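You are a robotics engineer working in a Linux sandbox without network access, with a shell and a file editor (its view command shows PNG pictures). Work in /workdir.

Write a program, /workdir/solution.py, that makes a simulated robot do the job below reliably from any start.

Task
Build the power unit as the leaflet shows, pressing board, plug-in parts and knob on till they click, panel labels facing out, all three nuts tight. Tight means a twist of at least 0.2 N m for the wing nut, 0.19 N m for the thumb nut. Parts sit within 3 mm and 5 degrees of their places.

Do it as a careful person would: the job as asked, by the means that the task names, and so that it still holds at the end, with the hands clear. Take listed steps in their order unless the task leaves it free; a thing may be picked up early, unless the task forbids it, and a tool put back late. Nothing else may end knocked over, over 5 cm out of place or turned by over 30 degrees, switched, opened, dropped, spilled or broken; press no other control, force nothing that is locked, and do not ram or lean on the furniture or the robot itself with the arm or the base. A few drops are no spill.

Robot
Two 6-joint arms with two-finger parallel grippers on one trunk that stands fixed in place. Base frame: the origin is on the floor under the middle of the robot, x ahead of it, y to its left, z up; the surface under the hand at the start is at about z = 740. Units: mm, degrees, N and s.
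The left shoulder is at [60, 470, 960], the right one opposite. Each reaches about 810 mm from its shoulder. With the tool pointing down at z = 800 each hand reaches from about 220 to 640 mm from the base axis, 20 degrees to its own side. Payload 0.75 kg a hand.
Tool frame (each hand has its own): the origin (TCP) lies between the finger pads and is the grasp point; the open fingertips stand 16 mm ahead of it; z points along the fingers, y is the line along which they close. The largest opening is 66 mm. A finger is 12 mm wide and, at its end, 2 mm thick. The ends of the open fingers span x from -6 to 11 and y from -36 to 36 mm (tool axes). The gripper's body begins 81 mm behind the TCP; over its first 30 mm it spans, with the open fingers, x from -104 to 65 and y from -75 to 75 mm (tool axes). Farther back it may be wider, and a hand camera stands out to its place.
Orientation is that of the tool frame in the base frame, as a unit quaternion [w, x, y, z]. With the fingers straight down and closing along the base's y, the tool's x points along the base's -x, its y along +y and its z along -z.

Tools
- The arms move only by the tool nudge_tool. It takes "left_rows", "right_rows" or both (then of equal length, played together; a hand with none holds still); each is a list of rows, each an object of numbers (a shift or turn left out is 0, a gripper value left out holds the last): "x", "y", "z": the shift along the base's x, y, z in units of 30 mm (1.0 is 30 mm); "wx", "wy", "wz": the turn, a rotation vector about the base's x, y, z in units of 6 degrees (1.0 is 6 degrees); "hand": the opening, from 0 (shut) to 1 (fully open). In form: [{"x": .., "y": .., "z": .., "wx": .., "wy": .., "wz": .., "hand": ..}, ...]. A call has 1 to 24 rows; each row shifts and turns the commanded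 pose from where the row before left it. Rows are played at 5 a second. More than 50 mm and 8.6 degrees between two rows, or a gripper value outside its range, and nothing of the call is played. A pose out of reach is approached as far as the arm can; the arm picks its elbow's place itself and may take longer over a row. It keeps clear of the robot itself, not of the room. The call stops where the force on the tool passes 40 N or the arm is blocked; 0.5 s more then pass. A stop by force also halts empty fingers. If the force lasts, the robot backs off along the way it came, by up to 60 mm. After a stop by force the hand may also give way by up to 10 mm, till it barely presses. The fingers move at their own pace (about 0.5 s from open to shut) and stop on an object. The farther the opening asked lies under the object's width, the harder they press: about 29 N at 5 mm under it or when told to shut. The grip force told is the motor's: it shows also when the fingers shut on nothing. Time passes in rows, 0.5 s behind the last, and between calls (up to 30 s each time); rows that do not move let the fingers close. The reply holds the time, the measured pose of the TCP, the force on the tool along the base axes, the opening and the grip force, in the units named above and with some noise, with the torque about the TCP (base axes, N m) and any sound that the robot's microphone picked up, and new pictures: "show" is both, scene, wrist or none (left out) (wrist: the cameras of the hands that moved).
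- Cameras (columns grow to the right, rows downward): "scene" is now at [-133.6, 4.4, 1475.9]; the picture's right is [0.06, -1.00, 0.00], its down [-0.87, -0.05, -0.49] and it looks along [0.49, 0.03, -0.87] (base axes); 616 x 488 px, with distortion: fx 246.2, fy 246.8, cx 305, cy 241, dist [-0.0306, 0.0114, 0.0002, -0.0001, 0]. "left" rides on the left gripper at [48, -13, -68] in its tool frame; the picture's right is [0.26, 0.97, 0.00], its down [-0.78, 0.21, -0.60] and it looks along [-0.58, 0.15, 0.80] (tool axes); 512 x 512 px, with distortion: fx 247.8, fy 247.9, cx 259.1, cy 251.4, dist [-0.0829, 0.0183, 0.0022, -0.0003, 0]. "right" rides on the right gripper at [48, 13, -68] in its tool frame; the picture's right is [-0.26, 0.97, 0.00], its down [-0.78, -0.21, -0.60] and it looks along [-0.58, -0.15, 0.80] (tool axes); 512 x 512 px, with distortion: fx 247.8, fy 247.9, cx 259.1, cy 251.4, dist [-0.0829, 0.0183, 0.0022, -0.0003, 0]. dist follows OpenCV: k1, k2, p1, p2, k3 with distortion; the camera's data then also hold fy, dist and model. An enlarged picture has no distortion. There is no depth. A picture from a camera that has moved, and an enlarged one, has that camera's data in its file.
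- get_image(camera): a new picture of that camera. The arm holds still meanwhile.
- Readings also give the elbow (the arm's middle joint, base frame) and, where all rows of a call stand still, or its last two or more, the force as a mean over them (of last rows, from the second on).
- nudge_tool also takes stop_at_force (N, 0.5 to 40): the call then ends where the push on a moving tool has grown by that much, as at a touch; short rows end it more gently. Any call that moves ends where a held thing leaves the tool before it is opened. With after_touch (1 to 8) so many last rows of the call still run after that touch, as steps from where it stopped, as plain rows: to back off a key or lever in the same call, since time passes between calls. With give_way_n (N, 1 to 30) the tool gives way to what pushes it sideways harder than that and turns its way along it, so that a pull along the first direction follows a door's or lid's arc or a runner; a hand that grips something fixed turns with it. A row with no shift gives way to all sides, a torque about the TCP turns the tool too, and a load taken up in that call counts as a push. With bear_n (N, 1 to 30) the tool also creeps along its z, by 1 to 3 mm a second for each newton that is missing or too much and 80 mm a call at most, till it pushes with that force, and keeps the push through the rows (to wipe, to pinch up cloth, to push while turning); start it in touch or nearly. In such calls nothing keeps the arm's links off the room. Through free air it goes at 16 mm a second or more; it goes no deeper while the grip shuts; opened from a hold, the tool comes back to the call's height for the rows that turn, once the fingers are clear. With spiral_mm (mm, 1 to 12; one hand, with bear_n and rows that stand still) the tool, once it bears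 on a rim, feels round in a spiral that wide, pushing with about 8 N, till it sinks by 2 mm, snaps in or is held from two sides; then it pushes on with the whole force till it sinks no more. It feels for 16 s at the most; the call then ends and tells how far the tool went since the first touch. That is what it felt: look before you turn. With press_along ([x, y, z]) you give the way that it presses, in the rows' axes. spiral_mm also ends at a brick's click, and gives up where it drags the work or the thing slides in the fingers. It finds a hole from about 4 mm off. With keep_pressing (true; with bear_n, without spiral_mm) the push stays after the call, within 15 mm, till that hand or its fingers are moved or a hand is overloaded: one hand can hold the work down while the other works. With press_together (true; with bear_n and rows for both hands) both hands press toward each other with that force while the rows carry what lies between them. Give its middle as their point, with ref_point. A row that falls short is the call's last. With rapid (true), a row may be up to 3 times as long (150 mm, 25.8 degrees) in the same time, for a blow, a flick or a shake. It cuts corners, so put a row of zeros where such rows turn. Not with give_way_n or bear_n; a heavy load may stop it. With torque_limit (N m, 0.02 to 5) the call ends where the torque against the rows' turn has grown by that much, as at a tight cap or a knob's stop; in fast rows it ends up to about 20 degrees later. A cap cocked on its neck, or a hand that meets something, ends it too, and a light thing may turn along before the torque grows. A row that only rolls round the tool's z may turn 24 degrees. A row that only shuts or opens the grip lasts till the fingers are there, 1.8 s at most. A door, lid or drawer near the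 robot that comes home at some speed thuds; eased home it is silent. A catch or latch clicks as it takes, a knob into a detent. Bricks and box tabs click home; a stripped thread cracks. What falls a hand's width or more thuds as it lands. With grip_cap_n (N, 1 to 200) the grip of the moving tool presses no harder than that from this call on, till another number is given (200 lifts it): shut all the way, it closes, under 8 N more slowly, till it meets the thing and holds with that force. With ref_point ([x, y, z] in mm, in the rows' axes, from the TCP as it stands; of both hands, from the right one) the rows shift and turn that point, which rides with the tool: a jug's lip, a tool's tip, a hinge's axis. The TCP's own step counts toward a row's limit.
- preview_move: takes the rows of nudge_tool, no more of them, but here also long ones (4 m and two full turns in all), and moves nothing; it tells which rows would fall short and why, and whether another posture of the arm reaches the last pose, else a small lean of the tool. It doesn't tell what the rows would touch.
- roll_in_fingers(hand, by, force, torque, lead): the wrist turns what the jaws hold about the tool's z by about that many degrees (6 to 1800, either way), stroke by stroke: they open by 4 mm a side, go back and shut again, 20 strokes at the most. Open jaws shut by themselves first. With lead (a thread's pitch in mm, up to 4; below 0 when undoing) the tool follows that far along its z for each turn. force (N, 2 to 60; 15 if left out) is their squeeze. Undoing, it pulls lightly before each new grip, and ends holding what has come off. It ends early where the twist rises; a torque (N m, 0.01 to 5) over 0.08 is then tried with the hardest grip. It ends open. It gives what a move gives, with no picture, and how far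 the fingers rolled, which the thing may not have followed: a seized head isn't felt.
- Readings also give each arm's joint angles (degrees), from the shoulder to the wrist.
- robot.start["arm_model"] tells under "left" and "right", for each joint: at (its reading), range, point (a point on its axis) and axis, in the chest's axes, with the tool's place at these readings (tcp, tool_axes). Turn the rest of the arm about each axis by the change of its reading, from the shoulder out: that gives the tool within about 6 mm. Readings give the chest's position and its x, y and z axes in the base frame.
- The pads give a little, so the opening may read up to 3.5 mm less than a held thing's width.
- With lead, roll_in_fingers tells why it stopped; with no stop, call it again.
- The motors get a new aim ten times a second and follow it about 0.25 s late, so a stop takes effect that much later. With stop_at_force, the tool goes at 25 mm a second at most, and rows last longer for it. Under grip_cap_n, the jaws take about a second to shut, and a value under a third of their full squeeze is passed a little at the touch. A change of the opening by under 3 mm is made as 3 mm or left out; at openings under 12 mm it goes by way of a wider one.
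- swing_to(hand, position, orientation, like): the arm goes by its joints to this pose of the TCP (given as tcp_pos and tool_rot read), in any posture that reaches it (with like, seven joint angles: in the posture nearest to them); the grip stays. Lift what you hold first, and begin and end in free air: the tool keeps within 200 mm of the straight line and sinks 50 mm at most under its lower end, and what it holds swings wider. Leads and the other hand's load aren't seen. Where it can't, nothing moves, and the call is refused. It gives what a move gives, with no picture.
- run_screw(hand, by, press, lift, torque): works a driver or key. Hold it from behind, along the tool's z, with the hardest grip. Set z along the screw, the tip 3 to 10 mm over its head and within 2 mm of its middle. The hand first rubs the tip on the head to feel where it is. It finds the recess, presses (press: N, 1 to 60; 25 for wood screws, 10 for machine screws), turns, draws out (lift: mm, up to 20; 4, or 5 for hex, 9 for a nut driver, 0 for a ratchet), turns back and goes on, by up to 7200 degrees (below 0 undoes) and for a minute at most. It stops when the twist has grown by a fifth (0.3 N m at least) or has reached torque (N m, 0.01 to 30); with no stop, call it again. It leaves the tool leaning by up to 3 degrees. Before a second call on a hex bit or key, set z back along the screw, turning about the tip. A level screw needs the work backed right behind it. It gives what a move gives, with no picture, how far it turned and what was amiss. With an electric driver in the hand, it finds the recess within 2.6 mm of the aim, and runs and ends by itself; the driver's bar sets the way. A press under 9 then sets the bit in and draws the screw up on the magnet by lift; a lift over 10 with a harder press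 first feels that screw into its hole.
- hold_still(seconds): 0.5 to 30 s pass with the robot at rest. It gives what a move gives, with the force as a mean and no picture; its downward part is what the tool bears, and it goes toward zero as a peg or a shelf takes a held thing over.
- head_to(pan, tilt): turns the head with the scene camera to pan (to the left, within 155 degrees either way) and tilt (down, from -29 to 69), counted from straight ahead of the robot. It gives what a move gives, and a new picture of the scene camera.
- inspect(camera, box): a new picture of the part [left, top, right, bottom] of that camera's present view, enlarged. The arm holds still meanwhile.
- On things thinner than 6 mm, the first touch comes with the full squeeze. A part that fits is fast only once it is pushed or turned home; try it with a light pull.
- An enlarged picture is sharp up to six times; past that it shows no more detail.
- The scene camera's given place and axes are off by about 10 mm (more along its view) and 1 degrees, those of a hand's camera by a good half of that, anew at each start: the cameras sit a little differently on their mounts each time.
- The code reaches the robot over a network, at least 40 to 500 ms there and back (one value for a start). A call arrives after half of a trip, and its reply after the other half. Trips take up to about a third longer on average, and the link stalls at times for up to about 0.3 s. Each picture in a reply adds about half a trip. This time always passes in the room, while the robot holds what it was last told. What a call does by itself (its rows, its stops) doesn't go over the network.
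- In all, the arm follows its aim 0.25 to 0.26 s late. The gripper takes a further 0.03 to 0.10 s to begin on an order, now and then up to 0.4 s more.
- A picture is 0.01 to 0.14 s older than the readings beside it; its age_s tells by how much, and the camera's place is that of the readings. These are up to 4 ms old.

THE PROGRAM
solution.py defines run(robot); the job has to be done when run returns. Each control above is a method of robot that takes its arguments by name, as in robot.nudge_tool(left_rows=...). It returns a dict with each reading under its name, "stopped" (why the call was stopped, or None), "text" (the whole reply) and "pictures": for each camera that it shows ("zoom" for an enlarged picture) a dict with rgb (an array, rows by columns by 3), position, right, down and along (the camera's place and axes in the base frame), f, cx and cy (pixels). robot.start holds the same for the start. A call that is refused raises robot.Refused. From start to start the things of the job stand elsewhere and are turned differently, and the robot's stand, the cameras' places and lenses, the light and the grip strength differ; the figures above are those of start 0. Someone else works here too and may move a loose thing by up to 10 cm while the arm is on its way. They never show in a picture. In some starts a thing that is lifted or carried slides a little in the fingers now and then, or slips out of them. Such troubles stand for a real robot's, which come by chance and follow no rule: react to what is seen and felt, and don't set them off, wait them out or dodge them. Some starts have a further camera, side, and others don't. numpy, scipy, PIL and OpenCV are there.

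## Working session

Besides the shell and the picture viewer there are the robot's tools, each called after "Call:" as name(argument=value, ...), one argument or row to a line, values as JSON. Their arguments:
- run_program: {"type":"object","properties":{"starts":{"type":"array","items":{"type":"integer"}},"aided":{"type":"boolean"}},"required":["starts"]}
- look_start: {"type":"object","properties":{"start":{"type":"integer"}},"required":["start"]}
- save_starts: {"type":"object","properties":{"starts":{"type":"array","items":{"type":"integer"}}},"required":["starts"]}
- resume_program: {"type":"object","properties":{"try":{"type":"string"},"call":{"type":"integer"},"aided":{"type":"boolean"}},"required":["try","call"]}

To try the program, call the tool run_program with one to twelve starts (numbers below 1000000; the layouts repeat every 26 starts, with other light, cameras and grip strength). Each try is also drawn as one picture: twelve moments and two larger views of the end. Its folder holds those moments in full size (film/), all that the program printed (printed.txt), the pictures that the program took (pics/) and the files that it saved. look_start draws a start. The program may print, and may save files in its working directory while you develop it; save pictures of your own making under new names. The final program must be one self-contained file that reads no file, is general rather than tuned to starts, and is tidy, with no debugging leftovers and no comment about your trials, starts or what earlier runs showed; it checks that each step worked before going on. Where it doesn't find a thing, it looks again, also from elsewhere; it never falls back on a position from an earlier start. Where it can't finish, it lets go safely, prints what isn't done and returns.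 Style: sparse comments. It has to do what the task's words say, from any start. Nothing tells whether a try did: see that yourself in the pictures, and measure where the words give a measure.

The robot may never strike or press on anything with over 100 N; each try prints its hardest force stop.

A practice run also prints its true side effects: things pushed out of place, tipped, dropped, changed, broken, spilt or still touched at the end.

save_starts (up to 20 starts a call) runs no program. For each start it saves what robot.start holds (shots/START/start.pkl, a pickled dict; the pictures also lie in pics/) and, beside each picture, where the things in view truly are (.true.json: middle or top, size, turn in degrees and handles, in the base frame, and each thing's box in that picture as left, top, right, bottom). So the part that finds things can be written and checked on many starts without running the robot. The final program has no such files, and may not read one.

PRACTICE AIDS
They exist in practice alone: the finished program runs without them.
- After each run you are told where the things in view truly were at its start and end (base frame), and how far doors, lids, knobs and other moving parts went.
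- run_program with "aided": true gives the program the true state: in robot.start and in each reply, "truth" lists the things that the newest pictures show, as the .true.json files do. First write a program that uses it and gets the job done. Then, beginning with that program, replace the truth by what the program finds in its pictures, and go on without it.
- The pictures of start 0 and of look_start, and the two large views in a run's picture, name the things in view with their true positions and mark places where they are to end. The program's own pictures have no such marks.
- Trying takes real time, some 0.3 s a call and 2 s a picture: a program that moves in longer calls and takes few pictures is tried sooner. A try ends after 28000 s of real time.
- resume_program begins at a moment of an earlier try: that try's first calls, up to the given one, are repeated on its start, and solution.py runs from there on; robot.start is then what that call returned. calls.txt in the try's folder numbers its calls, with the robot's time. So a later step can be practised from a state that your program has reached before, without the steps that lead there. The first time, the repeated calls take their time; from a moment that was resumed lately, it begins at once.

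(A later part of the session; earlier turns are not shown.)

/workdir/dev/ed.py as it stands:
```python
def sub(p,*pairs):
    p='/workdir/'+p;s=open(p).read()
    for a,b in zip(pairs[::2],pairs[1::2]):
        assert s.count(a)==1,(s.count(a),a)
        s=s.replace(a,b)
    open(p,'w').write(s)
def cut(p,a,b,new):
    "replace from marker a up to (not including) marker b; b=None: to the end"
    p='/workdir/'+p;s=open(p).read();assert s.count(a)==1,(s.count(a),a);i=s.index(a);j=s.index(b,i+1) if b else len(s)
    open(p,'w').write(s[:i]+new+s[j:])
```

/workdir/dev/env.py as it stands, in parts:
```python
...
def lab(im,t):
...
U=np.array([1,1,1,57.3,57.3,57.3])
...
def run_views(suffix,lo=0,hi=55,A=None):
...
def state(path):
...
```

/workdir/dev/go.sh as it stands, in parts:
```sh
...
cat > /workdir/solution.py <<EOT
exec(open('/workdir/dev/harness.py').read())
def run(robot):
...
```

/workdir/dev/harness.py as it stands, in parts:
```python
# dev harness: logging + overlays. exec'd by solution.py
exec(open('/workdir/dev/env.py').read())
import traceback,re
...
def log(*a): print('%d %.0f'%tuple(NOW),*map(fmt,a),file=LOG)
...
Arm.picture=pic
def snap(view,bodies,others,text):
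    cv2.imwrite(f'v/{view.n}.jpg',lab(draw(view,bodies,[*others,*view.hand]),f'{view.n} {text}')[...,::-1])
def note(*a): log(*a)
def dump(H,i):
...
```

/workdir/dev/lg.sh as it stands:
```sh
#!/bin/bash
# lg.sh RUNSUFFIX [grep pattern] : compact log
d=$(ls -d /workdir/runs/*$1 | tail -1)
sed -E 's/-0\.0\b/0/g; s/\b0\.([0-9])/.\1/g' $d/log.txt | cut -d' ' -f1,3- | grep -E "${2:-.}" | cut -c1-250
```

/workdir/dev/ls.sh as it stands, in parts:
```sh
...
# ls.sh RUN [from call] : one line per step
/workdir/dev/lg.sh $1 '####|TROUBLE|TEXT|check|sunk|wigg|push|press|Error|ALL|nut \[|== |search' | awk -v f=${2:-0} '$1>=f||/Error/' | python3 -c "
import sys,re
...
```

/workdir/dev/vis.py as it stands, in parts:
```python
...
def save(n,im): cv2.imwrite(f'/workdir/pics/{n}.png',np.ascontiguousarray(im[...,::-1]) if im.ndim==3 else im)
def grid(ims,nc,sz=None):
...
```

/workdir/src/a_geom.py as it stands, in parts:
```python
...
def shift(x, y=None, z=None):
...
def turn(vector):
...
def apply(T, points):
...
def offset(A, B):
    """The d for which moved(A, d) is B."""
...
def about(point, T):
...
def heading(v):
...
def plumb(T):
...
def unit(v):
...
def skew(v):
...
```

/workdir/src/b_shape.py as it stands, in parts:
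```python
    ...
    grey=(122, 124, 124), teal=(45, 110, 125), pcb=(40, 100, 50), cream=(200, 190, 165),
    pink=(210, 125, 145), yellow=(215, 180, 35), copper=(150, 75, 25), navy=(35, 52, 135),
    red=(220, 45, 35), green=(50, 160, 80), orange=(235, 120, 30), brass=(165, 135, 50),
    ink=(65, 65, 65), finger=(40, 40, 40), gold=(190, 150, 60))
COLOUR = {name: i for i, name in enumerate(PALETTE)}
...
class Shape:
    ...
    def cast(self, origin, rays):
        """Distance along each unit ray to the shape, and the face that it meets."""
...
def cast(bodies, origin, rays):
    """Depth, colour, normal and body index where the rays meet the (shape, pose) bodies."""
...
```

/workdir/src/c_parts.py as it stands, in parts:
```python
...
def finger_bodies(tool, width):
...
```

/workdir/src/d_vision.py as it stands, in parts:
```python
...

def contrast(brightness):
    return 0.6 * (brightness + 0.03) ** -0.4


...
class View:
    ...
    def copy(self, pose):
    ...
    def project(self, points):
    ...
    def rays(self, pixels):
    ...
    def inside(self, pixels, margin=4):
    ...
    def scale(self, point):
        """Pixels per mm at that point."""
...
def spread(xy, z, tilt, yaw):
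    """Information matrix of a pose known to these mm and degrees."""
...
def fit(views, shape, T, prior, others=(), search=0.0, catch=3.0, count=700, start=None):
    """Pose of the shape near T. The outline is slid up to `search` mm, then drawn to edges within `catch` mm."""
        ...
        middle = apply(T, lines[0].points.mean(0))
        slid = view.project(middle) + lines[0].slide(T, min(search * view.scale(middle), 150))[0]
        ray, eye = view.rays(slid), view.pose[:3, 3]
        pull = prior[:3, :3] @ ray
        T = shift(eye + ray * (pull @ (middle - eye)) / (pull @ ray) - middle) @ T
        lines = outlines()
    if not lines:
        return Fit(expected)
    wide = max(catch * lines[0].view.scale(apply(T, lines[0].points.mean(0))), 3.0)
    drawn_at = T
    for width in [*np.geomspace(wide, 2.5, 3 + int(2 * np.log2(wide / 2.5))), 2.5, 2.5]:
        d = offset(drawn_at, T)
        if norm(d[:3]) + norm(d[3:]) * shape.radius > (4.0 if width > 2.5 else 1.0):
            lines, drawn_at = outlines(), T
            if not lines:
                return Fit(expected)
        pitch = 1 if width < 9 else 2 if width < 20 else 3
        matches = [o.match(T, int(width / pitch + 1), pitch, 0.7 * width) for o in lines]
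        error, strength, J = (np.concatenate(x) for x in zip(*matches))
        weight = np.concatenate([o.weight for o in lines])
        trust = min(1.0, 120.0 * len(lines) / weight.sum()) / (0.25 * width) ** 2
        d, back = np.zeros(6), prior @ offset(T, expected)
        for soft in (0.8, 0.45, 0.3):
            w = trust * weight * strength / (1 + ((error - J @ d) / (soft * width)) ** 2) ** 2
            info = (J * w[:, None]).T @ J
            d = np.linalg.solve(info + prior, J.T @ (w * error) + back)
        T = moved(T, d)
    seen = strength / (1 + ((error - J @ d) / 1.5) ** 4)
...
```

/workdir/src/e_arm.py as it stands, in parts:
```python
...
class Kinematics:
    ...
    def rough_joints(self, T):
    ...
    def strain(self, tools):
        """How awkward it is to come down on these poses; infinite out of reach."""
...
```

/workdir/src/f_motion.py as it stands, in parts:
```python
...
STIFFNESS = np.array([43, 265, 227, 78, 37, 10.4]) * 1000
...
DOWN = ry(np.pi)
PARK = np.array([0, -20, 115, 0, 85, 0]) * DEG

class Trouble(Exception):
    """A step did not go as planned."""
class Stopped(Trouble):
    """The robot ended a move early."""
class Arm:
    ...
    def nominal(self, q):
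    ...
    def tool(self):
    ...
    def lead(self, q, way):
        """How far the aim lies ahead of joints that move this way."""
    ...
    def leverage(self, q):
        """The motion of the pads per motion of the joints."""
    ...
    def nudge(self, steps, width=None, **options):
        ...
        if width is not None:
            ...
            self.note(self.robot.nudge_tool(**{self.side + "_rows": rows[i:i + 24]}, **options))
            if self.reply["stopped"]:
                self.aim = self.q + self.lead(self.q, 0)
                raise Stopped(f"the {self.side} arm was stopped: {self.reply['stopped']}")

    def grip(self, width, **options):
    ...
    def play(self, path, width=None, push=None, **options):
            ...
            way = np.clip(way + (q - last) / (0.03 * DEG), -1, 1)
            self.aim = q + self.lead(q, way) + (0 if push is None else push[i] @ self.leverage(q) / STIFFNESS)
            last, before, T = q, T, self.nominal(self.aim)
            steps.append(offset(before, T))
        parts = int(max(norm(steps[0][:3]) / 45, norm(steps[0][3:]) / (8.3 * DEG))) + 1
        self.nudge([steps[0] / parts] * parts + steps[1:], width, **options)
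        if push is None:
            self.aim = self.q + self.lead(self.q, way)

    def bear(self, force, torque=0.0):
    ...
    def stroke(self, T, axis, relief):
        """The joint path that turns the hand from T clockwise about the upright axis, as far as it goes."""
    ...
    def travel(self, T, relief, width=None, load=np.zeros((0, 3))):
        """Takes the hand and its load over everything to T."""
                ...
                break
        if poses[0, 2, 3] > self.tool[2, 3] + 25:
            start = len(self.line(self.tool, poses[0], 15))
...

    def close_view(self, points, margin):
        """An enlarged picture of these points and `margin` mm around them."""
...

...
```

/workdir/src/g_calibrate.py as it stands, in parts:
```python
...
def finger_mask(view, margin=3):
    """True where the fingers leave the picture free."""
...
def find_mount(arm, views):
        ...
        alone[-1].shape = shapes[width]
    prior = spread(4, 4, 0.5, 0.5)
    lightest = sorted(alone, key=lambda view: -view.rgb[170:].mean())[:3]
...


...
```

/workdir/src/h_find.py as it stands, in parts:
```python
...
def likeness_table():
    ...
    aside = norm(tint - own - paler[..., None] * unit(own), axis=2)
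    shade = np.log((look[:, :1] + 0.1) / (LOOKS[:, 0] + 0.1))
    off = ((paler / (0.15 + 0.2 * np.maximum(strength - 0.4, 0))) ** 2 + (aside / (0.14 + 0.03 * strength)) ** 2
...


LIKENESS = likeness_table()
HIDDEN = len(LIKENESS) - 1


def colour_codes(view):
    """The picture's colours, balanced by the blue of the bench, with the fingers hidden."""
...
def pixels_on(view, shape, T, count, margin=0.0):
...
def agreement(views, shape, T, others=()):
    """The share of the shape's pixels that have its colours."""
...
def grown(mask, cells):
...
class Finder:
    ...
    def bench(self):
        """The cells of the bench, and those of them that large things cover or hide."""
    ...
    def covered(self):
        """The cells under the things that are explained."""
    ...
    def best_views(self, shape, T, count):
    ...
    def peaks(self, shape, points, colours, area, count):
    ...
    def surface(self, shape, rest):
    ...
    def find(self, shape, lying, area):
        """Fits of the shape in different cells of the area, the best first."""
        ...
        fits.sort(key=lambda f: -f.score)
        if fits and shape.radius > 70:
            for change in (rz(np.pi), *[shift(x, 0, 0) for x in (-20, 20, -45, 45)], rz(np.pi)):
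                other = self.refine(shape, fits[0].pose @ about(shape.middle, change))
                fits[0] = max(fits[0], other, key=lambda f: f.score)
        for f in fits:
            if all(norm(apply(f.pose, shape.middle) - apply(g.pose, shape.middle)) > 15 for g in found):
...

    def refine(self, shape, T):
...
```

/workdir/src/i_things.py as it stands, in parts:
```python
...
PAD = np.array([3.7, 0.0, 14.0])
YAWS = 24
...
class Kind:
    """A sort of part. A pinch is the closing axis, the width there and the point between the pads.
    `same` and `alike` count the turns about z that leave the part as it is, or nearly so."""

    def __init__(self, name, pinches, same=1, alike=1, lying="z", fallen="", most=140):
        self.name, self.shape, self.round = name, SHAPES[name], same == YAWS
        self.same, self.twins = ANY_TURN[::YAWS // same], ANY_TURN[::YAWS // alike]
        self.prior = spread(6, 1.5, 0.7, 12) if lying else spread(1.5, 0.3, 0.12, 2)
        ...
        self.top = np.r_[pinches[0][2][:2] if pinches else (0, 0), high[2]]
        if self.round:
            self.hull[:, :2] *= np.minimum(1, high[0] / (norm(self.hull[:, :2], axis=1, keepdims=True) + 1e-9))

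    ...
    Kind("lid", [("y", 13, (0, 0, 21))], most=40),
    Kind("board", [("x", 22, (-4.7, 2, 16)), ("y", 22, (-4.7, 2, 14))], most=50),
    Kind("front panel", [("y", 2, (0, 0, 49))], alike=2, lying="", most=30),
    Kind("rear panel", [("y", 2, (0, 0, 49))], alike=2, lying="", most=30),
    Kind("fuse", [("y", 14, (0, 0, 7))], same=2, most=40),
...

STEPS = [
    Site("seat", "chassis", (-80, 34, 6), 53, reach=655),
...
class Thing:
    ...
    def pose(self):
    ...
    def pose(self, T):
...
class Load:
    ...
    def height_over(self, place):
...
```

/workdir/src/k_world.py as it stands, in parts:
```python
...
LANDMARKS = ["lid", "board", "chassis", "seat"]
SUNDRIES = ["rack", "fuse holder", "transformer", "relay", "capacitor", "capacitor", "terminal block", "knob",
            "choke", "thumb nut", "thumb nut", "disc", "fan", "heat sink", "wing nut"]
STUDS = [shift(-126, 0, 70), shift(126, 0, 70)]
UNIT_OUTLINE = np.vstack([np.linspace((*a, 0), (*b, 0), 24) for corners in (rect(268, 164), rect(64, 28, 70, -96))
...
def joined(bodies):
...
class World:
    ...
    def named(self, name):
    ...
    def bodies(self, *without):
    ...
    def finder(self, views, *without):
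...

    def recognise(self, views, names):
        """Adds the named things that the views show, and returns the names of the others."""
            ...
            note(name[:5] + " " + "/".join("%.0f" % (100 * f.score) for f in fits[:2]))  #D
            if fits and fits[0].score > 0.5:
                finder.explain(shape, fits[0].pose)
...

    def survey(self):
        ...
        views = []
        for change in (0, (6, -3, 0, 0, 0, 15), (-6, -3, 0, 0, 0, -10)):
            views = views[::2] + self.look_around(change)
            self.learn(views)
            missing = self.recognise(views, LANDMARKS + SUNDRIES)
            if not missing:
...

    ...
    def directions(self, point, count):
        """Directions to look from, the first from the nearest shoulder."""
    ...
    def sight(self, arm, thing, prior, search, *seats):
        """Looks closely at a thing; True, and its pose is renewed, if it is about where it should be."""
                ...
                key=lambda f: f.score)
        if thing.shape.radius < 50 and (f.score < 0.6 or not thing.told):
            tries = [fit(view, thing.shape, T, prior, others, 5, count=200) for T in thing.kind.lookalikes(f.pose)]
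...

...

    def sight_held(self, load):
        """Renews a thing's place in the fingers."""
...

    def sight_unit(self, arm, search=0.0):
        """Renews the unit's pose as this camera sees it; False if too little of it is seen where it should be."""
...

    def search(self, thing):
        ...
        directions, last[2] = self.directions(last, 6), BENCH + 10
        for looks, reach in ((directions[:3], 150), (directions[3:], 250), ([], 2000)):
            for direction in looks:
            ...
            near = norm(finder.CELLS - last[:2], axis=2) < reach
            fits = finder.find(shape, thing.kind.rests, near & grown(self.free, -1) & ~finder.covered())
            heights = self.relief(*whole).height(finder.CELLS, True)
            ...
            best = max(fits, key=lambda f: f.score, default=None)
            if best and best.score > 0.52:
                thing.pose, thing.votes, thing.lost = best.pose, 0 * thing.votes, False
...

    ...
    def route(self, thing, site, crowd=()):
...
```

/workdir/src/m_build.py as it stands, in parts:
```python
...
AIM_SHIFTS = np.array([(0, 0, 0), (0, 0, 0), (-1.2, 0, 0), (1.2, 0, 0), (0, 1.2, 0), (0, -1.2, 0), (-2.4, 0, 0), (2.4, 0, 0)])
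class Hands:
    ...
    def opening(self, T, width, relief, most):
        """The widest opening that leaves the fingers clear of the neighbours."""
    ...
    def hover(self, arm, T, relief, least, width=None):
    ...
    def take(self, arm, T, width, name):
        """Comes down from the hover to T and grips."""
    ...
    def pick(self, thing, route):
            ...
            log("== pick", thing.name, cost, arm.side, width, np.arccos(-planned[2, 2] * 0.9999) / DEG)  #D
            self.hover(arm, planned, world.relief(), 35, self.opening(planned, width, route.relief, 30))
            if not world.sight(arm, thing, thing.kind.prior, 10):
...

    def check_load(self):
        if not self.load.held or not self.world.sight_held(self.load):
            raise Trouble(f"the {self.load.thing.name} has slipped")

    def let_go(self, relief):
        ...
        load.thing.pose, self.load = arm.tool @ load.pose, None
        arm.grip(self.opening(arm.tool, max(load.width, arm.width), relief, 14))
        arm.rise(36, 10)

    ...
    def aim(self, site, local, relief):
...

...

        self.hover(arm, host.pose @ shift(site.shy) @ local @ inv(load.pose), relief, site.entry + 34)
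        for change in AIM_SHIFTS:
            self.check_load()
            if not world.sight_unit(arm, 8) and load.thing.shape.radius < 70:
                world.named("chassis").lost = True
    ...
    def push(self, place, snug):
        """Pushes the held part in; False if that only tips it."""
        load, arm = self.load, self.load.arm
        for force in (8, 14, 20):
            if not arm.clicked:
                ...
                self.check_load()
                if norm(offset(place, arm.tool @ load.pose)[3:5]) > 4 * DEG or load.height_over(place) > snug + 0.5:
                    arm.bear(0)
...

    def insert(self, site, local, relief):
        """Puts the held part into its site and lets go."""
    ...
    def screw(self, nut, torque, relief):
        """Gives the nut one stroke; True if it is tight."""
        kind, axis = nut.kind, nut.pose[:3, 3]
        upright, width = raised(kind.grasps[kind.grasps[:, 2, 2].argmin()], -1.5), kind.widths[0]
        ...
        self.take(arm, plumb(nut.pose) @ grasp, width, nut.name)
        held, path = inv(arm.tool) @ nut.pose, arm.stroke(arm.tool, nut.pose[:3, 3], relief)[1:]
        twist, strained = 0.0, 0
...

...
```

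```bash
cd /workdir && cat > /tmp/e.py <<'EOF'
import sys;sys.path.insert(0,'/workdir/dev')
from ed import *
sub('src/d_vision.py','''        trust = min(1.0, 120.0 * len(lines) / weight.sum()) / (0.25 * width) ** 2
''','''        trust = 1 / (max(weight.sum() / (120 * len(lines)), 1) * (0.25 * width) ** 2
                     + weight.sum() / len(lines) * (SHAPE_ERROR * scale) ** 2)
''','''    wide = max(catch * lines[0].view.scale(apply(T, lines[0].points.mean(0))), 3.0)
    drawn_at = T
''','''    scale = lines[0].view.scale(apply(T, lines[0].points.mean(0)))
    wide, drawn_at = max(catch * scale, 3.0), T
''','''def contrast(brightness):''','''SHAPE_ERROR = 0.035


def contrast(brightness):''')
sub('src/g_calibrate.py','prior = spread(4, 4, 0.5, 0.5)','prior = spread(8, 8, 1, 1)')
# motion
sub('src/f_motion.py','''            if self.reply["stopped"]:
                self.aim = self.q + self.lead(self.q, 0)
                raise Stopped(f"the {self.side} arm was stopped: {self.reply['stopped']}")''','''            if self.reply["stopped"] or "out of reach" in self.reply["text"]:
                self.aim = self.q + self.lead(self.q, 0)
                raise Stopped(f"the {self.side} arm fell short ({self.reply['stopped'] or 'out of reach'})")''',
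'''            self.aim = q + self.lead(q, way) + (0 if push is None else push[i] @ self.leverage(q) / STIFFNESS)
            last, before, T = q, T, self.nominal(self.aim)
            steps.append(offset(before, T))
        parts = int(max(norm(steps[0][:3]) / 45, norm(steps[0][3:]) / (8.3 * DEG))) + 1
        self.nudge([steps[0] / parts] * parts + steps[1:], width, **options)
        if push is None:
            self.aim = self.q + self.lead(self.q, way)
''','''            aim = q + self.lead(q, way) + (0 if push is None else push[i] @ self.leverage(q) / STIFFNESS)
            last, before, T = q, T, self.nominal(aim)
            step = offset(before, T)
            parts = int(max(norm(step[:3]) / 48, norm(step[3:]) / (8.5 * DEG))) + 1
            steps += [step / parts] * parts
        self.nudge(steps, width, **options)
        self.aim = self.q + self.lead(self.q, way) if push is None else aim
''','''        if poses[0, 2, 3] > self.tool[2, 3] + 25:''','''        path[:, 1] = np.minimum(path[:, 1], HIGHEST[1])
        if poses[0, 2, 3] > self.tool[2, 3] + 25:''',
'''    def close_view(self, points, margin):''','''    def watch(self, point):
        """Turns the camera to the point from near the shoulder."""
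        postures = [np.r_[heading(point - self.shoulder[:3, 3]), np.array([-35, 120, 0, pitch, 0]) * DEG] for pitch in range(20, 90, 3)]
        self.swing(max(postures, key=lambda q: unit(apply(inv(self.kin.tool(q) @ self.kin.eye), point)) @ CLEAR_SIGHT))

    def close_view(self, points, margin):''','''PARK = np''','''CLEAR_SIGHT = unit(np.array([0, -0.4, 1]))
PARK = np''')
# things
sub('src/i_things.py','''lying="z", fallen="", most=140):
        self.name, self.shape, self.round = name, SHAPES[name], same == YAWS
''','''lying="z", fallen="", most=140, room=30):
        self.name, self.shape, self.room = name, SHAPES[name], room
''','        if self.round:','        if same == YAWS:',
'''or nearly so."""''','''or nearly so.
    The hand may lean by `most` degrees, and open by `room` more than the width."""''',
'(-4.7, 2, 14))], most=50)','(-4.7, 2, 14))], most=50, room=12)',
'"front panel", [("y", 2, (0, 0, 49))]','"front panel", [("y", 2, (0, 0, 42))]','"rear panel", [("y", 2, (0, 0, 49))]','"rear panel", [("y", 2, (0, 0, 42))]',
'''STEPS = [''','''NUT_GRIPS = {"wing nut": (14, shift(0, 0, 5) @ DOWN @ shift(-PAD)), "thumb nut": (25.5, shift(0, 0, 5.5) @ DOWN @ shift(-PAD))}
STEPS = [''')
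cut('src/k_world.py','    def sight_held(self, load):','    def sight_unit','''    def second_view(self, load):
        """The other hand's picture of a held panel, whose own camera sees little more than its edge."""
        arm, thing, relief = load.arm, load.thing, self.relief(load.thing)
        other, back = next(other for other in self.arms if other is not arm), arm.tool
        tools = np.array([about(apply(back, PAD), rz(yaw * DEG)) @ back for yaw in range(-90, 91, 15)])
        facing = abs(tools[:, :3, 1] @ unit((other.shoulder - back)[:3, 3]))
        arm.travel(tools[np.argmax(facing - arm.kin.strain(tools) - 0.3 * abs(arm.kin.rough_joints(tools) - arm.q).max(1))],
                   relief, None, load.hull)
        other.watch(arm.tool[:3, 3])
        fingers, T = joined(finger_bodies(np.eye(4), arm.width)), arm.tool @ load.pose
        view = other.close_view(np.vstack([apply(T, thing.shape.corners), apply(arm.tool, fingers.corners)]), 22)
        f = fit(view, fingers, arm.tool, spread(5, 5, 0.4, 0.4), [(thing.shape, T)], search=18)
        log("fingers", f.score, f.count, offset(arm.tool, f.pose) * U)  #D
        snap(view, [(fingers, f.pose)], [], "fingers")  #D
        arm.travel(back, relief, None, load.hull)
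        return [view.copy(arm.tool @ inv(f.pose) @ view.pose)] if f.score > 0.4 else []

    def sight_held(self, load, *more):
        """Renews a thing's place in the fingers."""
        arm, thing = load.arm, load.thing
        view = arm.close_view(apply(arm.tool @ load.pose, thing.shape.corners), 9)
        T, pad, others = view.tool @ load.pose, apply(view.tool, PAD), self.bodies(thing)
        lever = np.eye(6)
        lever[:3, 3:] = -skew(pad - T[:3, 3])
        lever = np.kron(np.eye(2), view.tool[:3, :3].T) @ lever
        firm, slid = (lever.T @ np.diag(np.power(give, -2.0)) @ lever for give in GIVE)
        f = fit([*more, view], thing.shape, view.tool @ load.taken, firm * (1 if len(thing.kind.rests) else 9), others, start=T)
        if more or f.score < max(0.9 * load.score, 0.5):
            tries = [fit([*more, view], thing.shape, about(pad, turn(swing * DEG * view.tool[:3, 1])) @ T, slid, others, search=11)
                     for swing in (0, -6, 6, -15, 15, -30, 30)]
            other = max(tries, key=lambda f: f.score)
            if other.score > f.score + (-0.02 if more else 0.06):
                f, load.taken = other, inv(view.tool) @ other.pose
                log("anchor", offset(load.pose, load.taken) * U)  #D
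        log("held", f.score, f.count, offset(load.pose, inv(view.tool) @ f.pose) * U, arm.width)  #D
        [snap(v, [(thing.shape, f.pose)], others, "held") for v in (*more, view)]  #D
        if f.score > 0.35:
            load.pose, load.score = inv(view.tool) @ f.pose, 0 if more else f.score
        thing.pose = arm.tool @ load.pose
        return f.score > 0.35

''')
sub('src/k_world.py','''STUDS = [''','''GIVE = [(1, 0.3, 0.7, DEG, 2 * DEG, DEG), (4, 0.4, 5, 1.5 * DEG, 8 * DEG, 1.5 * DEG)]
STUDS = [''','(f.score < 0.6 or not thing.told)','(f.score < (0.45 if seats else 0.6) or not thing.told)')
sub('src/m_build.py','self.opening(planned, width, route.relief, 30)','self.opening(planned, width, route.relief, thing.kind.room)',
'''    def check_load(self):
        if not self.load.held or not self.world.sight_held(self.load):''','''    def check_load(self, *views):
        if not self.load.held or not self.world.sight_held(self.load, *views):''',
'max(load.width, arm.width), relief, 14))','max(load.width, arm.width), relief, min(load.thing.kind.room, 14)))',
'''        for change in AIM_SHIFTS:
            self.check_load()
''','''        for change in AIM_SHIFTS:
            self.check_load(*(world.second_view(load) if "panel" in site.part else ()))
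''','for force in (8, 14, 20):','for force in (8, 14, 20, 26):',
'> 4 * DEG or load.height_over(place) > snug + 0.5:','> 5 * DEG or load.height_over(place) > snug + 1.5:')
cut('src/m_build.py','        kind, axis = nut.kind, nut.pose[:3, 3]','        held, path = ','''        (width, upright), axis = NUT_GRIPS[nut.name], nut.pose[:3, 3]
        arm = min(self.arms, key=lambda arm: norm(arm.shoulder[:3, 3] - axis))
        T = max(plumb(nut.pose) @ nut.kind.same @ upright, key=lambda T: len(arm.stroke(about(axis, rz(12 * DEG)) @ T, axis, relief)))
        self.hover(arm, T, relief, 33, 44)
        if not self.world.sight(arm, nut, spread(3, 1, 1, 30), 6):
            raise Trouble(f"the {nut.name} is not seen on its thread")
        log("nut", (inv(self.world.named("chassis").pose) @ nut.pose)[:3, 3])  #D
        T = min(plumb(nut.pose) @ nut.kind.same @ upright, key=lambda T: norm(offset(arm.tool, T)[3:]))
        if norm(offset(arm.tool, T)[3:]) > 12 * DEG:
            return False
        arm.grip(width + 14)
        self.take(arm, T, width, nut.name)
''')
sub('dev/harness.py','''def snap(view,bodies,others,text):
''','''def snap(view,bodies,others,text):
    nm={id(s):n for n,s in SHAPES.items()};pickle.dump(dict(text=text,pose=view.pose,tool=view.tool,name=nm.get(id(bodies[0][0])),T=bodies[0][1],others=[(nm[id(s)],T) for s,T in others]),open(f'v/{view.n}.fit','wb'))
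''')
sub('dev/ls.sh','|== |search','|== |search|anchor')
EOF
python3 /tmp/e.py; python3 dev/lint.py; cat dev/w2.py | head -30
```

```text
attr? {'CORNER', 'from_matrix', 'from_rotvec', 'CELLS', 'setter', 'SPREAD'}
name? set() unused set()
2353 lines; long: 5
exec(open('/workdir/dev/env.py').read())
def against_truth(W,s):
    TR=truth(s%26);txt=''
    for t in W.things:
        c=t.middle;m=[x for k,x in TR.items() if t.name in k and (t.name!='transformer' or 'ring' in k)]
        if m:
            x=min(m,key=lambda x:norm(c-x['centre']));e=norm(c-x['centre']);y=wrap(heading(t.pose[:,0])-x['yaw']*DEG)/DEG
            if e>4: txt+=f' {t.name}!{e:.0f}'
            if t.shape.radius>70 and abs(y)>3: txt+=f' {t.name}!yaw{y:.0f}'
    return txt
if __name__=='__main__':
  for a in sys.argv[1:]:
    if a.isdigit(): s=int(a);A,V=survey_data(s)
    else: s=int(a.split('start')[1]);A,V=run_views(a)
    for h,x in A.items(): x.kin=Kinematics(h)
    for v in V: v.arm.locate(v)
    W=World(list(A.values()));t0=time.process_time();W.learn(V);t1=time.process_time();NOTES.clear();m=W.recognise(V,LANDMARKS+SUNDRIES)
    print(s,round(t1-t0),round(time.process_time()-t1),m,' '.join(NOTES),'|',against_truth(W,s))
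    pickle.dump(({h:(x.kin.mount,x.kin.errors) for h,x in A.items()},[(t.name,t.pose) for t in W.things],W.leaflet,W.free),open(f'/workdir/dev/W{s%26}.pkl','wb'))
```

```bash
cd /workdir && cat >> dev/env.py <<'EOF'
def wrap(a): return (a+np.pi)%(2*np.pi)-np.pi
EOF
cat > /tmp/e.py <<'EOF'
import sys;sys.path.insert(0,'/workdir/dev')
from ed import *
sub('src/k_world.py','''        return [view.copy(arm.tool @ inv(f.pose) @ view.pose)] if f.score > 0.4 else []
''','''        view.pose, view.hand = arm.tool @ inv(f.pose) @ view.pose, [(fingers, arm.tool)]
        return [view] if f.score > 0.4 else []
''')
EOF
python3 /tmp/e.py
cat > /tmp/a.py <<'EOF'
exec(open('/workdir/dev/env.py').read())
ims=[]
for run,p in (('035_start2',(420,-207,756)),('035_start7',(404,-294,756)),('035_start6',(232,-268,752))):
    A,W=state(run+'/state110');A,V=run_views(run,0,54,A);p=np.array(p,float);k=[]
    for v in V:
        u=v.project(p)
        if v.inside(u,2) and finger_mask(v)[int(u[1]),int(u[0])]: k.append((v.scale(p),v,u))
    k.sort(key=lambda x:-x[0]);print(run,[round(x[0],2) for x in k])
    for s,v,u in (k+k+k)[:6]:
        r=int(60*s);ims.append(lab(cv2.resize(cv2.getRectSubPix(v.rgb,(2*r,2*r),tuple(u)),(260,260),interpolation=cv2.INTER_CUBIC),v.n))
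save('c1',grid(ims,6))
EOF
python3 /tmp/a.py
```

```text
035_start2 [np.float64(1.49), np.float64(1.39), np.float64(0.9), np.float64(0.89), np.float64(0.75), np.float64(0.74), np.float64(0.65), np.float64(0.54)]
035_start7 [np.float64(1.14), np.float64(0.89), np.float64(0.87), np.float64(0.82), np.float64(0.74), np.float64(0.73), np.float64(0.7), np.float64(0.64), np.float64(0.51)]
035_start6 [np.float64(1.04), np.float64(0.96), np.float64(0.71), np.float64(0.7), np.float64(0.7), np.float64(0.61), np.float64(0.61), np.float64(0.47)]
```

View /workdir/pics/c1.png

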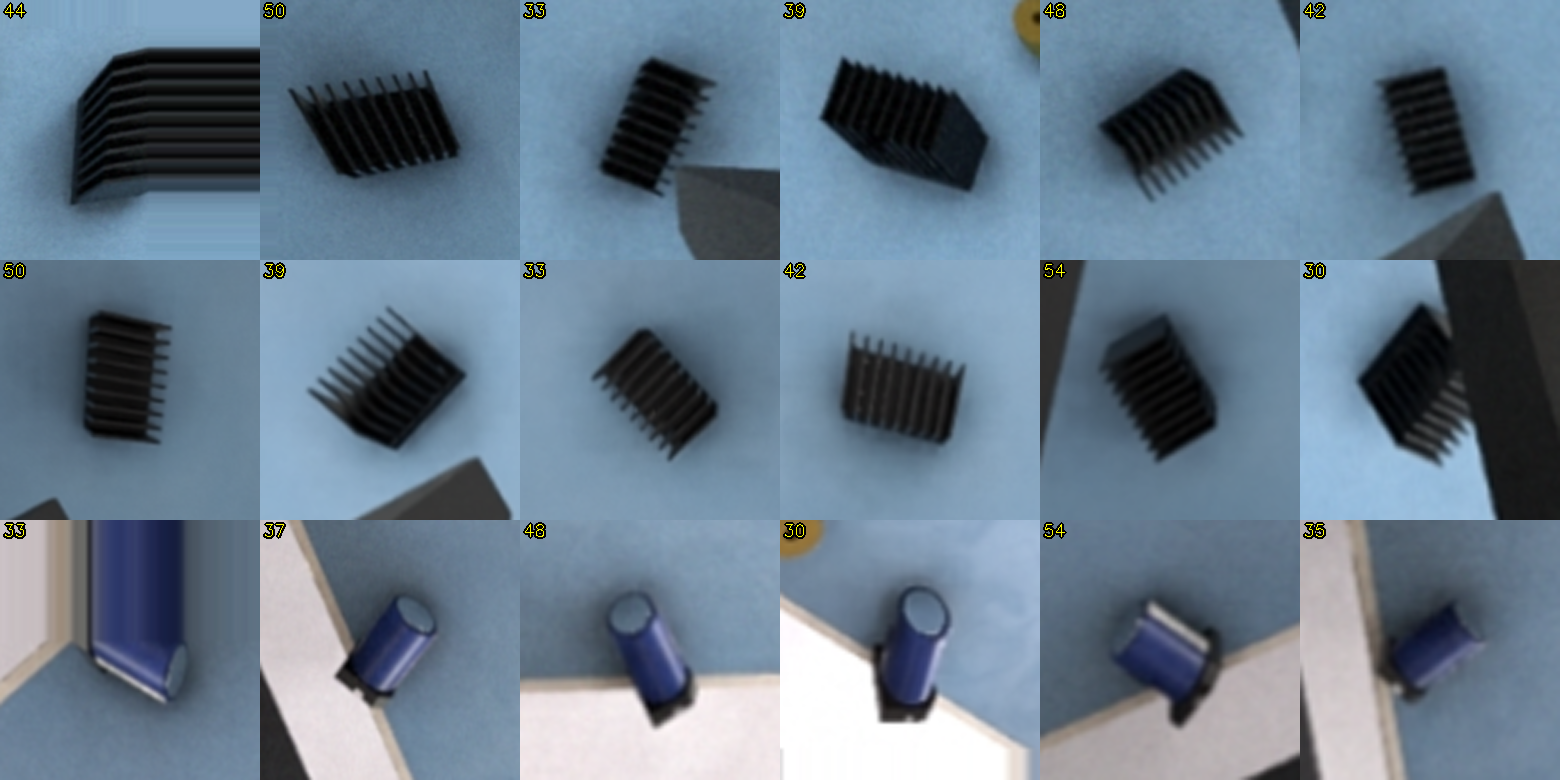

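```bash
cd /workdir && cat > /tmp/a.py <<'EOF'
exec(open('/workdir/dev/env.py').read())
ims=[]
for run,nm,p in (('035_start2','heat sink',(420,-207,756)),('035_start7','heat sink',(404,-294,756)),('035_start6','capacitor',(232,-268,752))):
    A,W=state(run+'/state110');A,V=run_views(run,0,54,A);th=min(W.things,key=lambda t:norm(t.middle-p));T0=th.pose
    F=W.finder(V,th);top,ot=F.bench();area=grown(top,1)&~F.covered();sh=th.shape
    print(run,'true refine',F.refine(sh,T0).score, agreement([F.views[i] for i in F.best_views(sh,T0,4)],sh,T0))
    for k in range(3):
      for rest in th.kind.lying:
        sf=F.surface(sh,rest)
        for pk in F.peaks(sh,sf[0],sf[2],area,5):
            s,T=F.lay(sh,rest,sf,pk)
            if norm(pk-p[:2])<40: f=F.refine(sh,T);print('  ',pk,round(s,2),offset(T0,T)[[0,1,5]]*U[[0,1,5]],round(f.score,2),offset(T0,f.pose)[[0,1,5]]*U[[0,1,5]])
            elif k==0: print('     other',pk,round(s,2))
    ims.append(cv2.resize(np.uint8(np.dstack([top*255,F.bare*255,F.covered()*255])[::-1,::-1]),None,fx=1.2,fy=1.2))
save('c1',grid(ims,3))
EOF
python3 /tmp/a.py
```

```text
035_start2 true refine 0.6354977970259483 0.45904180022404634
   [ 420. -204.] 0.52 [  0.28   0.57 176.25] 0.64 [ -0.56  -0.42 179.94]
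     other [212. -80.] 0.52
     other [372. 912.] 0.24
     other [824. 512.] 0.34
   [ 420. -204.] 0.48 [1.07 0.03 0.71] 0.64 [-0.56 -0.4  -0.09]
   [ 420. -204.] 0.53 [  1.09   0.26 176.4 ] 0.64 [ -0.56  -0.4  179.91]
035_start7 true refine 0.7991602393918299 0.6794329594269259
   [ 408. -288.] 0.59 [  -1.28    3.35 -174.91] 0.8 [  -0.48    0.21 -179.89]
   [ 408. -288.] 0.58 [  1.47   1.01 147.05] 0.47 [ -1.82   0.19 160.67]
   [ 408. -288.] 0.58 [  -0.74    1.74 -173.69] 0.8 [  -0.48    0.21 -179.87]
035_start6 true refine 0.4924419873004306 0.36242847347149354
     other [804. 776.] 0.49
     other [756. 768.] 0.49
     other [856. 776.] 0.48
     other [ 224. -504.] 0.38
     other [208. 668.] 0.43
     other [824. 780.] 0.61
     other [764. 772.] 0.68
     other [860. 776.] 0.63
     other [728. 780.] 0.63
   [ 228. -264.] 0.39 [-1.08 -0.5  -1.29] 0.49 [ 0.97  0.35 -0.14]
   [ 232. -260.] 0.36 [-2.01  3.08 -9.38] 0.49 [ 0.78  0.32 -0.21]
   [ 232. -260.] 0.36 [-1.1  -0.1   2.16] 0.49 [ 0.98  0.34 -0.12]
```

View /workdir/pics/c1.png

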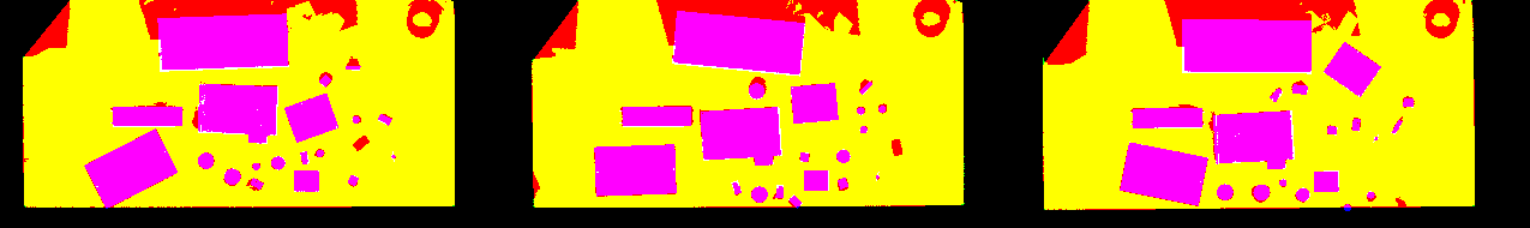

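```bash
cd /workdir && cat > dev/colours.py <<'EOF'
exec(open('/workdir/dev/env.py').read())
R={}
for st in sys.argv[1:]:
    run=st.split('/')[0];A,W=state(st);A,V=run_views(run,0,54,A);B=W.bodies()
    for v in V:
        c=colour_codes(v)
        for k,t in enumerate(W.things):
            if t.shape.radius>50 or not v.inside(v.project(t.middle)) or v.scale(t.middle)<.8: continue
            px=pixels_on(v,t.shape,t.pose,900);_,col,_,who=cast(B,v.pose[:3,3],v.rays(px));cd=c[px[:,1],px[:,0]];m=(who==k)&(cd!=HIDDEN)
            for x in np.unique(col[m]): R.setdefault((t.name,list(PALETTE)[x]),{}).setdefault(run,[]).extend(cd[m&(col==x)])
pickle.dump(R,open('/tmp/col.pkl','wb'))
EOF
python3 dev/colours.py 035_start0/state56 035_start2/state110 035_start3/state56 035_start6/state110 035_start7/state110 035_start12/state56
cat > /tmp/b.py <<'EOF'
exec(open('/workdir/dev/env.py').read())
R=pickle.load(open('/tmp/col.pkl','rb'));look=(np.indices((32,32,32)).reshape(3,-1).T*8+3.5)@OPPONENT.T;tint=look[:,1:]/(look[:,:1]+.12)
for (n,c),D in R.items():
    al=np.concatenate(list(D.values())).astype(int);i=COLOUR[c]
    if len(al)<3000: continue
    sh=np.log((look[al,0]+.1)/(LOOKS[i,0]+.1));q=lambda x:np.percentile(x,(15,50,85))
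    print(f'{n[:7]:7} {c:6}',' '.join('%2.0f'%(100*LIKENESS[np.array(x,int),i].mean()) for x in D.values()),'sh',q(sh),'t',q(tint[al,0]),q(tint[al,1]),'own',LOOKS[i,1:]/(LOOKS[i,0]+.12))
EOF
python3 /tmp/b.py
```

```text
fuse    white  98 98 95 97 97 96 sh [-0.26  0.02  0.1 ] t [0.   0.   0.04] [0.   0.04 0.07] own [0.01 0.05]
fuse    metal  86 84 82 80 83 83 sh [-0.76 -0.33  0.03] t [-0.08  0.    0.  ] [-0.09  0.    0.  ] own [0. 0.]
capacit black  65 49 58 59 60 47 sh [-0.22  0.02  0.26] t [-0.2  -0.12  0.  ] [-0.33 -0.19  0.  ] own [ 0.   -0.04]
termina green  77 69 77 78 72 75 sh [-0.23  0.01  0.09] t [-0.97 -0.87 -0.66] [-0.04  0.13  0.19] own [-1.09  0.25]
thumb n brass  61 59 75 65 74 76 sh [-0.36  0.05  0.28] t [0.   0.17 0.26] [0.31 0.63 0.74] own [0.24 0.81]
seat    white  99 97 98 98 98 99 sh [-0.15 -0.01  0.07] t [0.   0.   0.05] [0.   0.03 0.06] own [0.01 0.05]
transfo black  21 17 17 25  2 22 sh [-0.38 -0.16  0.15] t [0.   0.61 0.78] [-0.09  0.52  0.7 ] own [ 0.   -0.04]
transfo yellow 64 71 51 72 49 48 sh [-0.6 -0.4 -0.1] t [0.06 0.15 0.19] [0.2  0.73 0.95] own [0.23 1.08]
transfo copper 79 74 78 81 80 63 sh [-0.33 -0.09  0.23] t [0.36 0.67 0.76] [0.46 0.75 0.84] own [0.78 0.91]
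capacit navy   63 59 64 41 52 52 sh [-0.19 -0.05  0.15] t [-0.26 -0.2  -0.12] [-0.96 -0.82 -0.58] own [-0.24 -1.29]
knob    orange 80 82 81 84 72 81 sh [-0.32 -0.06  0.01] t [0.5  0.66 0.75] [0.6  0.92 1.08] own [0.84 1.07]
disc    black  90 85 86 89 88 86 sh [-0.25 -0.11  0.17] t [-0.12  0.    0.  ] [-0.17  0.    0.  ] own [ 0.   -0.04]
fan     black  72 69 69 78 72 68 sh [-0.38 -0.08  0.13] t [-0.19  0.    0.  ] [-0.25 -0.14  0.  ] own [ 0.   -0.04]
heat si black  54 47 51 54 74 53 sh [-0.85 -0.41 -0.03] t [-0.21  0.    0.  ] [-0.29 -0.11  0.  ] own [ 0.   -0.04]
wing nu metal  68 67 73 64 70 61 sh [-0.58 -0.3  -0.04] t [-0.19 -0.07  0.  ] [-0.3  -0.12 -0.04] own [0. 0.]
choke   black  46 49 55 47 43 43 sh [-0.25 -0.03  0.4 ] t [-0.17  0.    0.16] [-0.27  0.    0.4 ] own [ 0.   -0.04]
choke   yellow 83 81 67 78 75 70 sh [-0.52 -0.22 -0.09] t [0.14 0.24 0.34] [0.66 0.86 0.97] own [0.23 1.08]
relay   black  49 47 56 56 54 39 sh [-0.22  0.02  0.26] t [-0.18  0.    0.41] [-0.28 -0.11  0.16] own [ 0.   -0.04]
relay   red    68 77 78 64 63 59 sh [-0.35 -0.1  -0.04] t [0.66 1.26 1.44] [0.24 0.67 0.8 ] own [1.58 0.88]
```

```bash
cd /workdir && cat > /tmp/e.py <<'EOF'
import sys;sys.path.insert(0,'/workdir/dev')
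from ed import *
sub('src/b_shape.py','yellow=(215, 180, 35), copper=(150, 75, 25), navy=(35, 52, 135)','yellow=(203, 170, 48), copper=(146, 77, 32), navy=(42, 55, 117)',
'red=(220, 45, 35), green=(50, 160, 80), orange=(235, 120, 30), brass=(165, 135, 50)','red=(208, 55, 47), green=(58, 152, 88), orange=(226, 126, 40), brass=(161, 136, 60)',
', finger=(40, 40, 40), gold=(190, 150, 60))',', finger=(40, 40, 40))')
sub('src/h_find.py','np.log((look[:, :1] + 0.1) /','np.log(np.maximum(look[:, :1] + 0.1, 0.16) /',
'''        if fits and shape.radius > 70:
            for change in (rz(np.pi), *[shift(x, 0, 0) for x in (-20, 20, -45, 45)], rz(np.pi)):
                other = self.refine(shape, fits[0].pose @ about(shape.middle, change))
                fits[0] = max(fits[0], other, key=lambda f: f.score)
''','''        if fits and (shape.radius > 70 or fits[0].score < 0.6):
            for yaw, along in SECOND_GUESSES[int(shape.radius > 70)]:
                T = about(apply(fits[0].pose, shape.middle), rz(yaw * DEG)) @ fits[0].pose @ shift(along, 0, 0)
                fits[0] = max(fits[0], self.refine(shape, T), key=lambda f: f.score)
''','''HIDDEN = len(LIKENESS) - 1
''','''HIDDEN = len(LIKENESS) - 1
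SECOND_GUESSES = [[(20, 0), (-20, 0), (45, 0), (-45, 0), (90, 0)], [(180, 0), (0, -20), (0, 20), (0, -45), (0, 45), (180, 0)]]
''')
sub('src/k_world.py','def recognise(self, views, names):','def recognise(self, views, names, least=0.5):','fits[0].score > 0.5:','fits[0].score > least:',
'for change in (0, (6, -3, 0, 0, 0, 15), (-6, -3, 0, 0, 0, -10)):','for change, least in ((0, 0.5), ((6, -3, 0, 0, 0, 15), 0.43), ((-6, -3, 0, 0, 0, -10), 0.35)):',
'self.recognise(views, LANDMARKS + SUNDRIES)','self.recognise(views, LANDMARKS + SUNDRIES, least)',
'for looks, reach in ((directions[:3], 150), (directions[3:], 250), ([], 2000)):','for looks, reach, least in ((directions[:3], 150, 0.52), (directions[3:], 250, 0.48), ([], 2000, 0.42)):',
'best.score > 0.52:','best.score > least:','near & grown(self.free, -1) & ~finder.covered()','near & grown(self.free, 3) & ~finder.covered()')
EOF
python3 /tmp/e.py; python3 dev/lint.py; (python3 dev/w2.py 035_start0 035_start2 035_start3 5 20 1 > /tmp/a.txt 2>&1 & python3 dev/w2.py 035_start6 035_start7 035_start12 4 9 24 > /tmp/b.txt 2>&1; wait); cat /tmp/a.txt /tmp/b.txt | sed -E 's/([a-z]{2})[a-z]* +([0-9])/\1\2/g'
```

```text
attr? {'CELLS', 'from_matrix', 'from_rotvec', 'setter', 'SPREAD', 'CORNER'}
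name? set() unused set()
2355 lines; long: 5
0 10 14 [] li97/14 bo67 ch81 se95 ra82/57 fu89 tr77 re81 ca80/78 ca78 te79 kn91 ch78 th79/78 th78 di92/44 fa80/47 he80/0 wi76 |  lid!8 board!8 chassis!8 seat!6 front panel!9 rear panel!9 fuse!5 fuse!5 transformer!5 relay!9 capacitor!7 capacitor!9 choke!8 disc!6 fan!5 heat sink!8
2 8 12 [] li97 bo65 ch80 se96 ra78 fu88 tr75 re79 ca83/73 ca73/14 te82 kn91 ch78 th84/73 th73 di89/44 fa80/53 he75 wi77 | 
3 9 14 ['wing nut'] li98 bo68 ch80 se94 ra84/14 fu79 tr75 re79 ca77/75 ca75 te75 kn81 ch70 th81/73 th73 di85/57 fa80/60 he75/26 wi50/47 | 
5 10 17 [] li97/32 bo69 ch81 se98 ra84/59 fu90 tr76 re78 ca82/76 ca76 te84 kn90 ch68 th87/85 th85 di93/46 fa82/48 he79 wi73 |  capacitor!72 heat sink!4
20 10 16 [] li97 bo73 ch84 se95 ra81/63 fu87 tr69 re79 ca82/79 ca79/22 te84 kn88 ch75 th86/83 th83 di91/49 fa82/47 he75 wi75/53 | 
1 10 13 [] li87/29 bo69 ch84 se96 ra82/54 fu89 tr74 re81 ca82/78 ca78 te84 kn91 ch75 th83/80 th80 di90/49 fa82/20 he80 wi71 |  lid!10
6 10 15 [] li98 bo71 ch72 se96 ra81 fu87 tr78 re73 ca70/60 ca61/13 te84 kn88 ch68 th83/78 th78 di91/53 fa85/44 he79 wi73/40 |  lid!8 board!5 chassis!6 seat!5 front panel!13 rear panel!14 transformer!5 relay!4 capacitor!5 heat sink!4
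7 8 12 [] li88 bo73 ch78 se96 ra83/12 fu87 tr78 re73 ca76/72 ca72 te73 kn89 ch76 th86/83 th83 di91/50 fa82/48 he82 wi75/56 |  lid!13 board!5 transformer!4 relay!5 disc!5 fan!7 heat sink!5
12 8 12 [] li98/34 bo68 ch84 se96 ra85 fu83 tr75 re74 ca73/72 ca72 te70 kn88 ch67 th85/83 th83 di85/47 fa75/51 he77/0 wi71/0 |  lid!8 board!5 chassis!7 seat!5 front panel!9 rear panel!9 transformer!5 relay!6 capacitor!7 capacitor!4 choke!5 disc!5 heat sink!5
4 9 15 [] li98 bo69 ch81 se94 ra83/22 fu88 tr73 re81 ca81/74 ca74 te69 kn90 ch78 th89/84 th84 di89/51 fa81/60 he78 wi74 |  lid!5 board!5 chassis!5 seat!4 front panel!5 rear panel!5 transformer!4 relay!5 capacitor!5 capacitor!4 choke!5 fan!5
9 9 13 [] li98 bo68 ch82 se96 ra83 fu88 tr78 re80 ca80/77 ca77/11 te81 kn90 ch71 th86/83 th83 di92/53 fa85/48 he78 wi79/63 |  lid!5 front panel!6 rear panel!6 capacitor!4 fan!4 heat sink!5
24 11 15 [] li97 bo69 ch87 se96 ra80/15 fu89 tr66 re84 ca77/73 ca73 te87 kn88 ch77 th84/84 th84 di90/45 fa87/54 he77 wi80 |  board!4 fuse!5 fuse!5 capacitor!5 capacitor!4 choke!5 fan!4 heat sink!5
```

```bash
cd /workdir && cat > /tmp/a.py <<'EOF'
exec(open('/workdir/dev/env.py').read())
ims=[]
A,W=state('035_start3/state56');A,V=run_views('035_start3',0,54,A);th=W.named('wing nut');T0=th.pose;p=th.middle;print(p)
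F=W.finder(V,th);top,ot=F.bench();area=grown(top,-2)&~grown(F.covered(),2);sh=th.shape
print('true refine',F.refine(sh,T0).score, agreement([F.views[i] for i in F.best_views(sh,T0,4)],sh,T0))
for k in range(3): fs=F.find(sh,th.kind.lying,area);print([(round(f.score,2),f.pose[:2,3].round()) for f in fs])
for i in F.best_views(sh,T0,6):
    v=V[i];r=int(50*v.scale(p));ims.append(lab(cv2.resize(cv2.getRectSubPix(v.rgb,(2*r,2*r),tuple(v.project(p))),(200,200),interpolation=cv2.INTER_CUBIC),v.n))
save('c1',grid(ims,6))
EOF
python3 /tmp/a.py; dev/lg.sh 035_start3 wing | head -2
```

```text
[ 378.14 -223.38  748.01]
true refine 0.772073412818988 0.6975623806346051
[(0.63, array([ 859., -536.])), (0.55, array([ 833., -554.])), (0.5, array([ 846., -520.])), (0.48, array([781.,  13.]))]
[(0.64, array([783.,  13.])), (0.52, array([ 854., -535.])), (0.52, array([ 822., -543.]))]
[(0.77, array([ 378., -223.])), (0.57, array([ 858., -525.])), (0.48, array([ 841., -543.]))]
56 wing  77/48
188 #### STATE 4 wing nut
```

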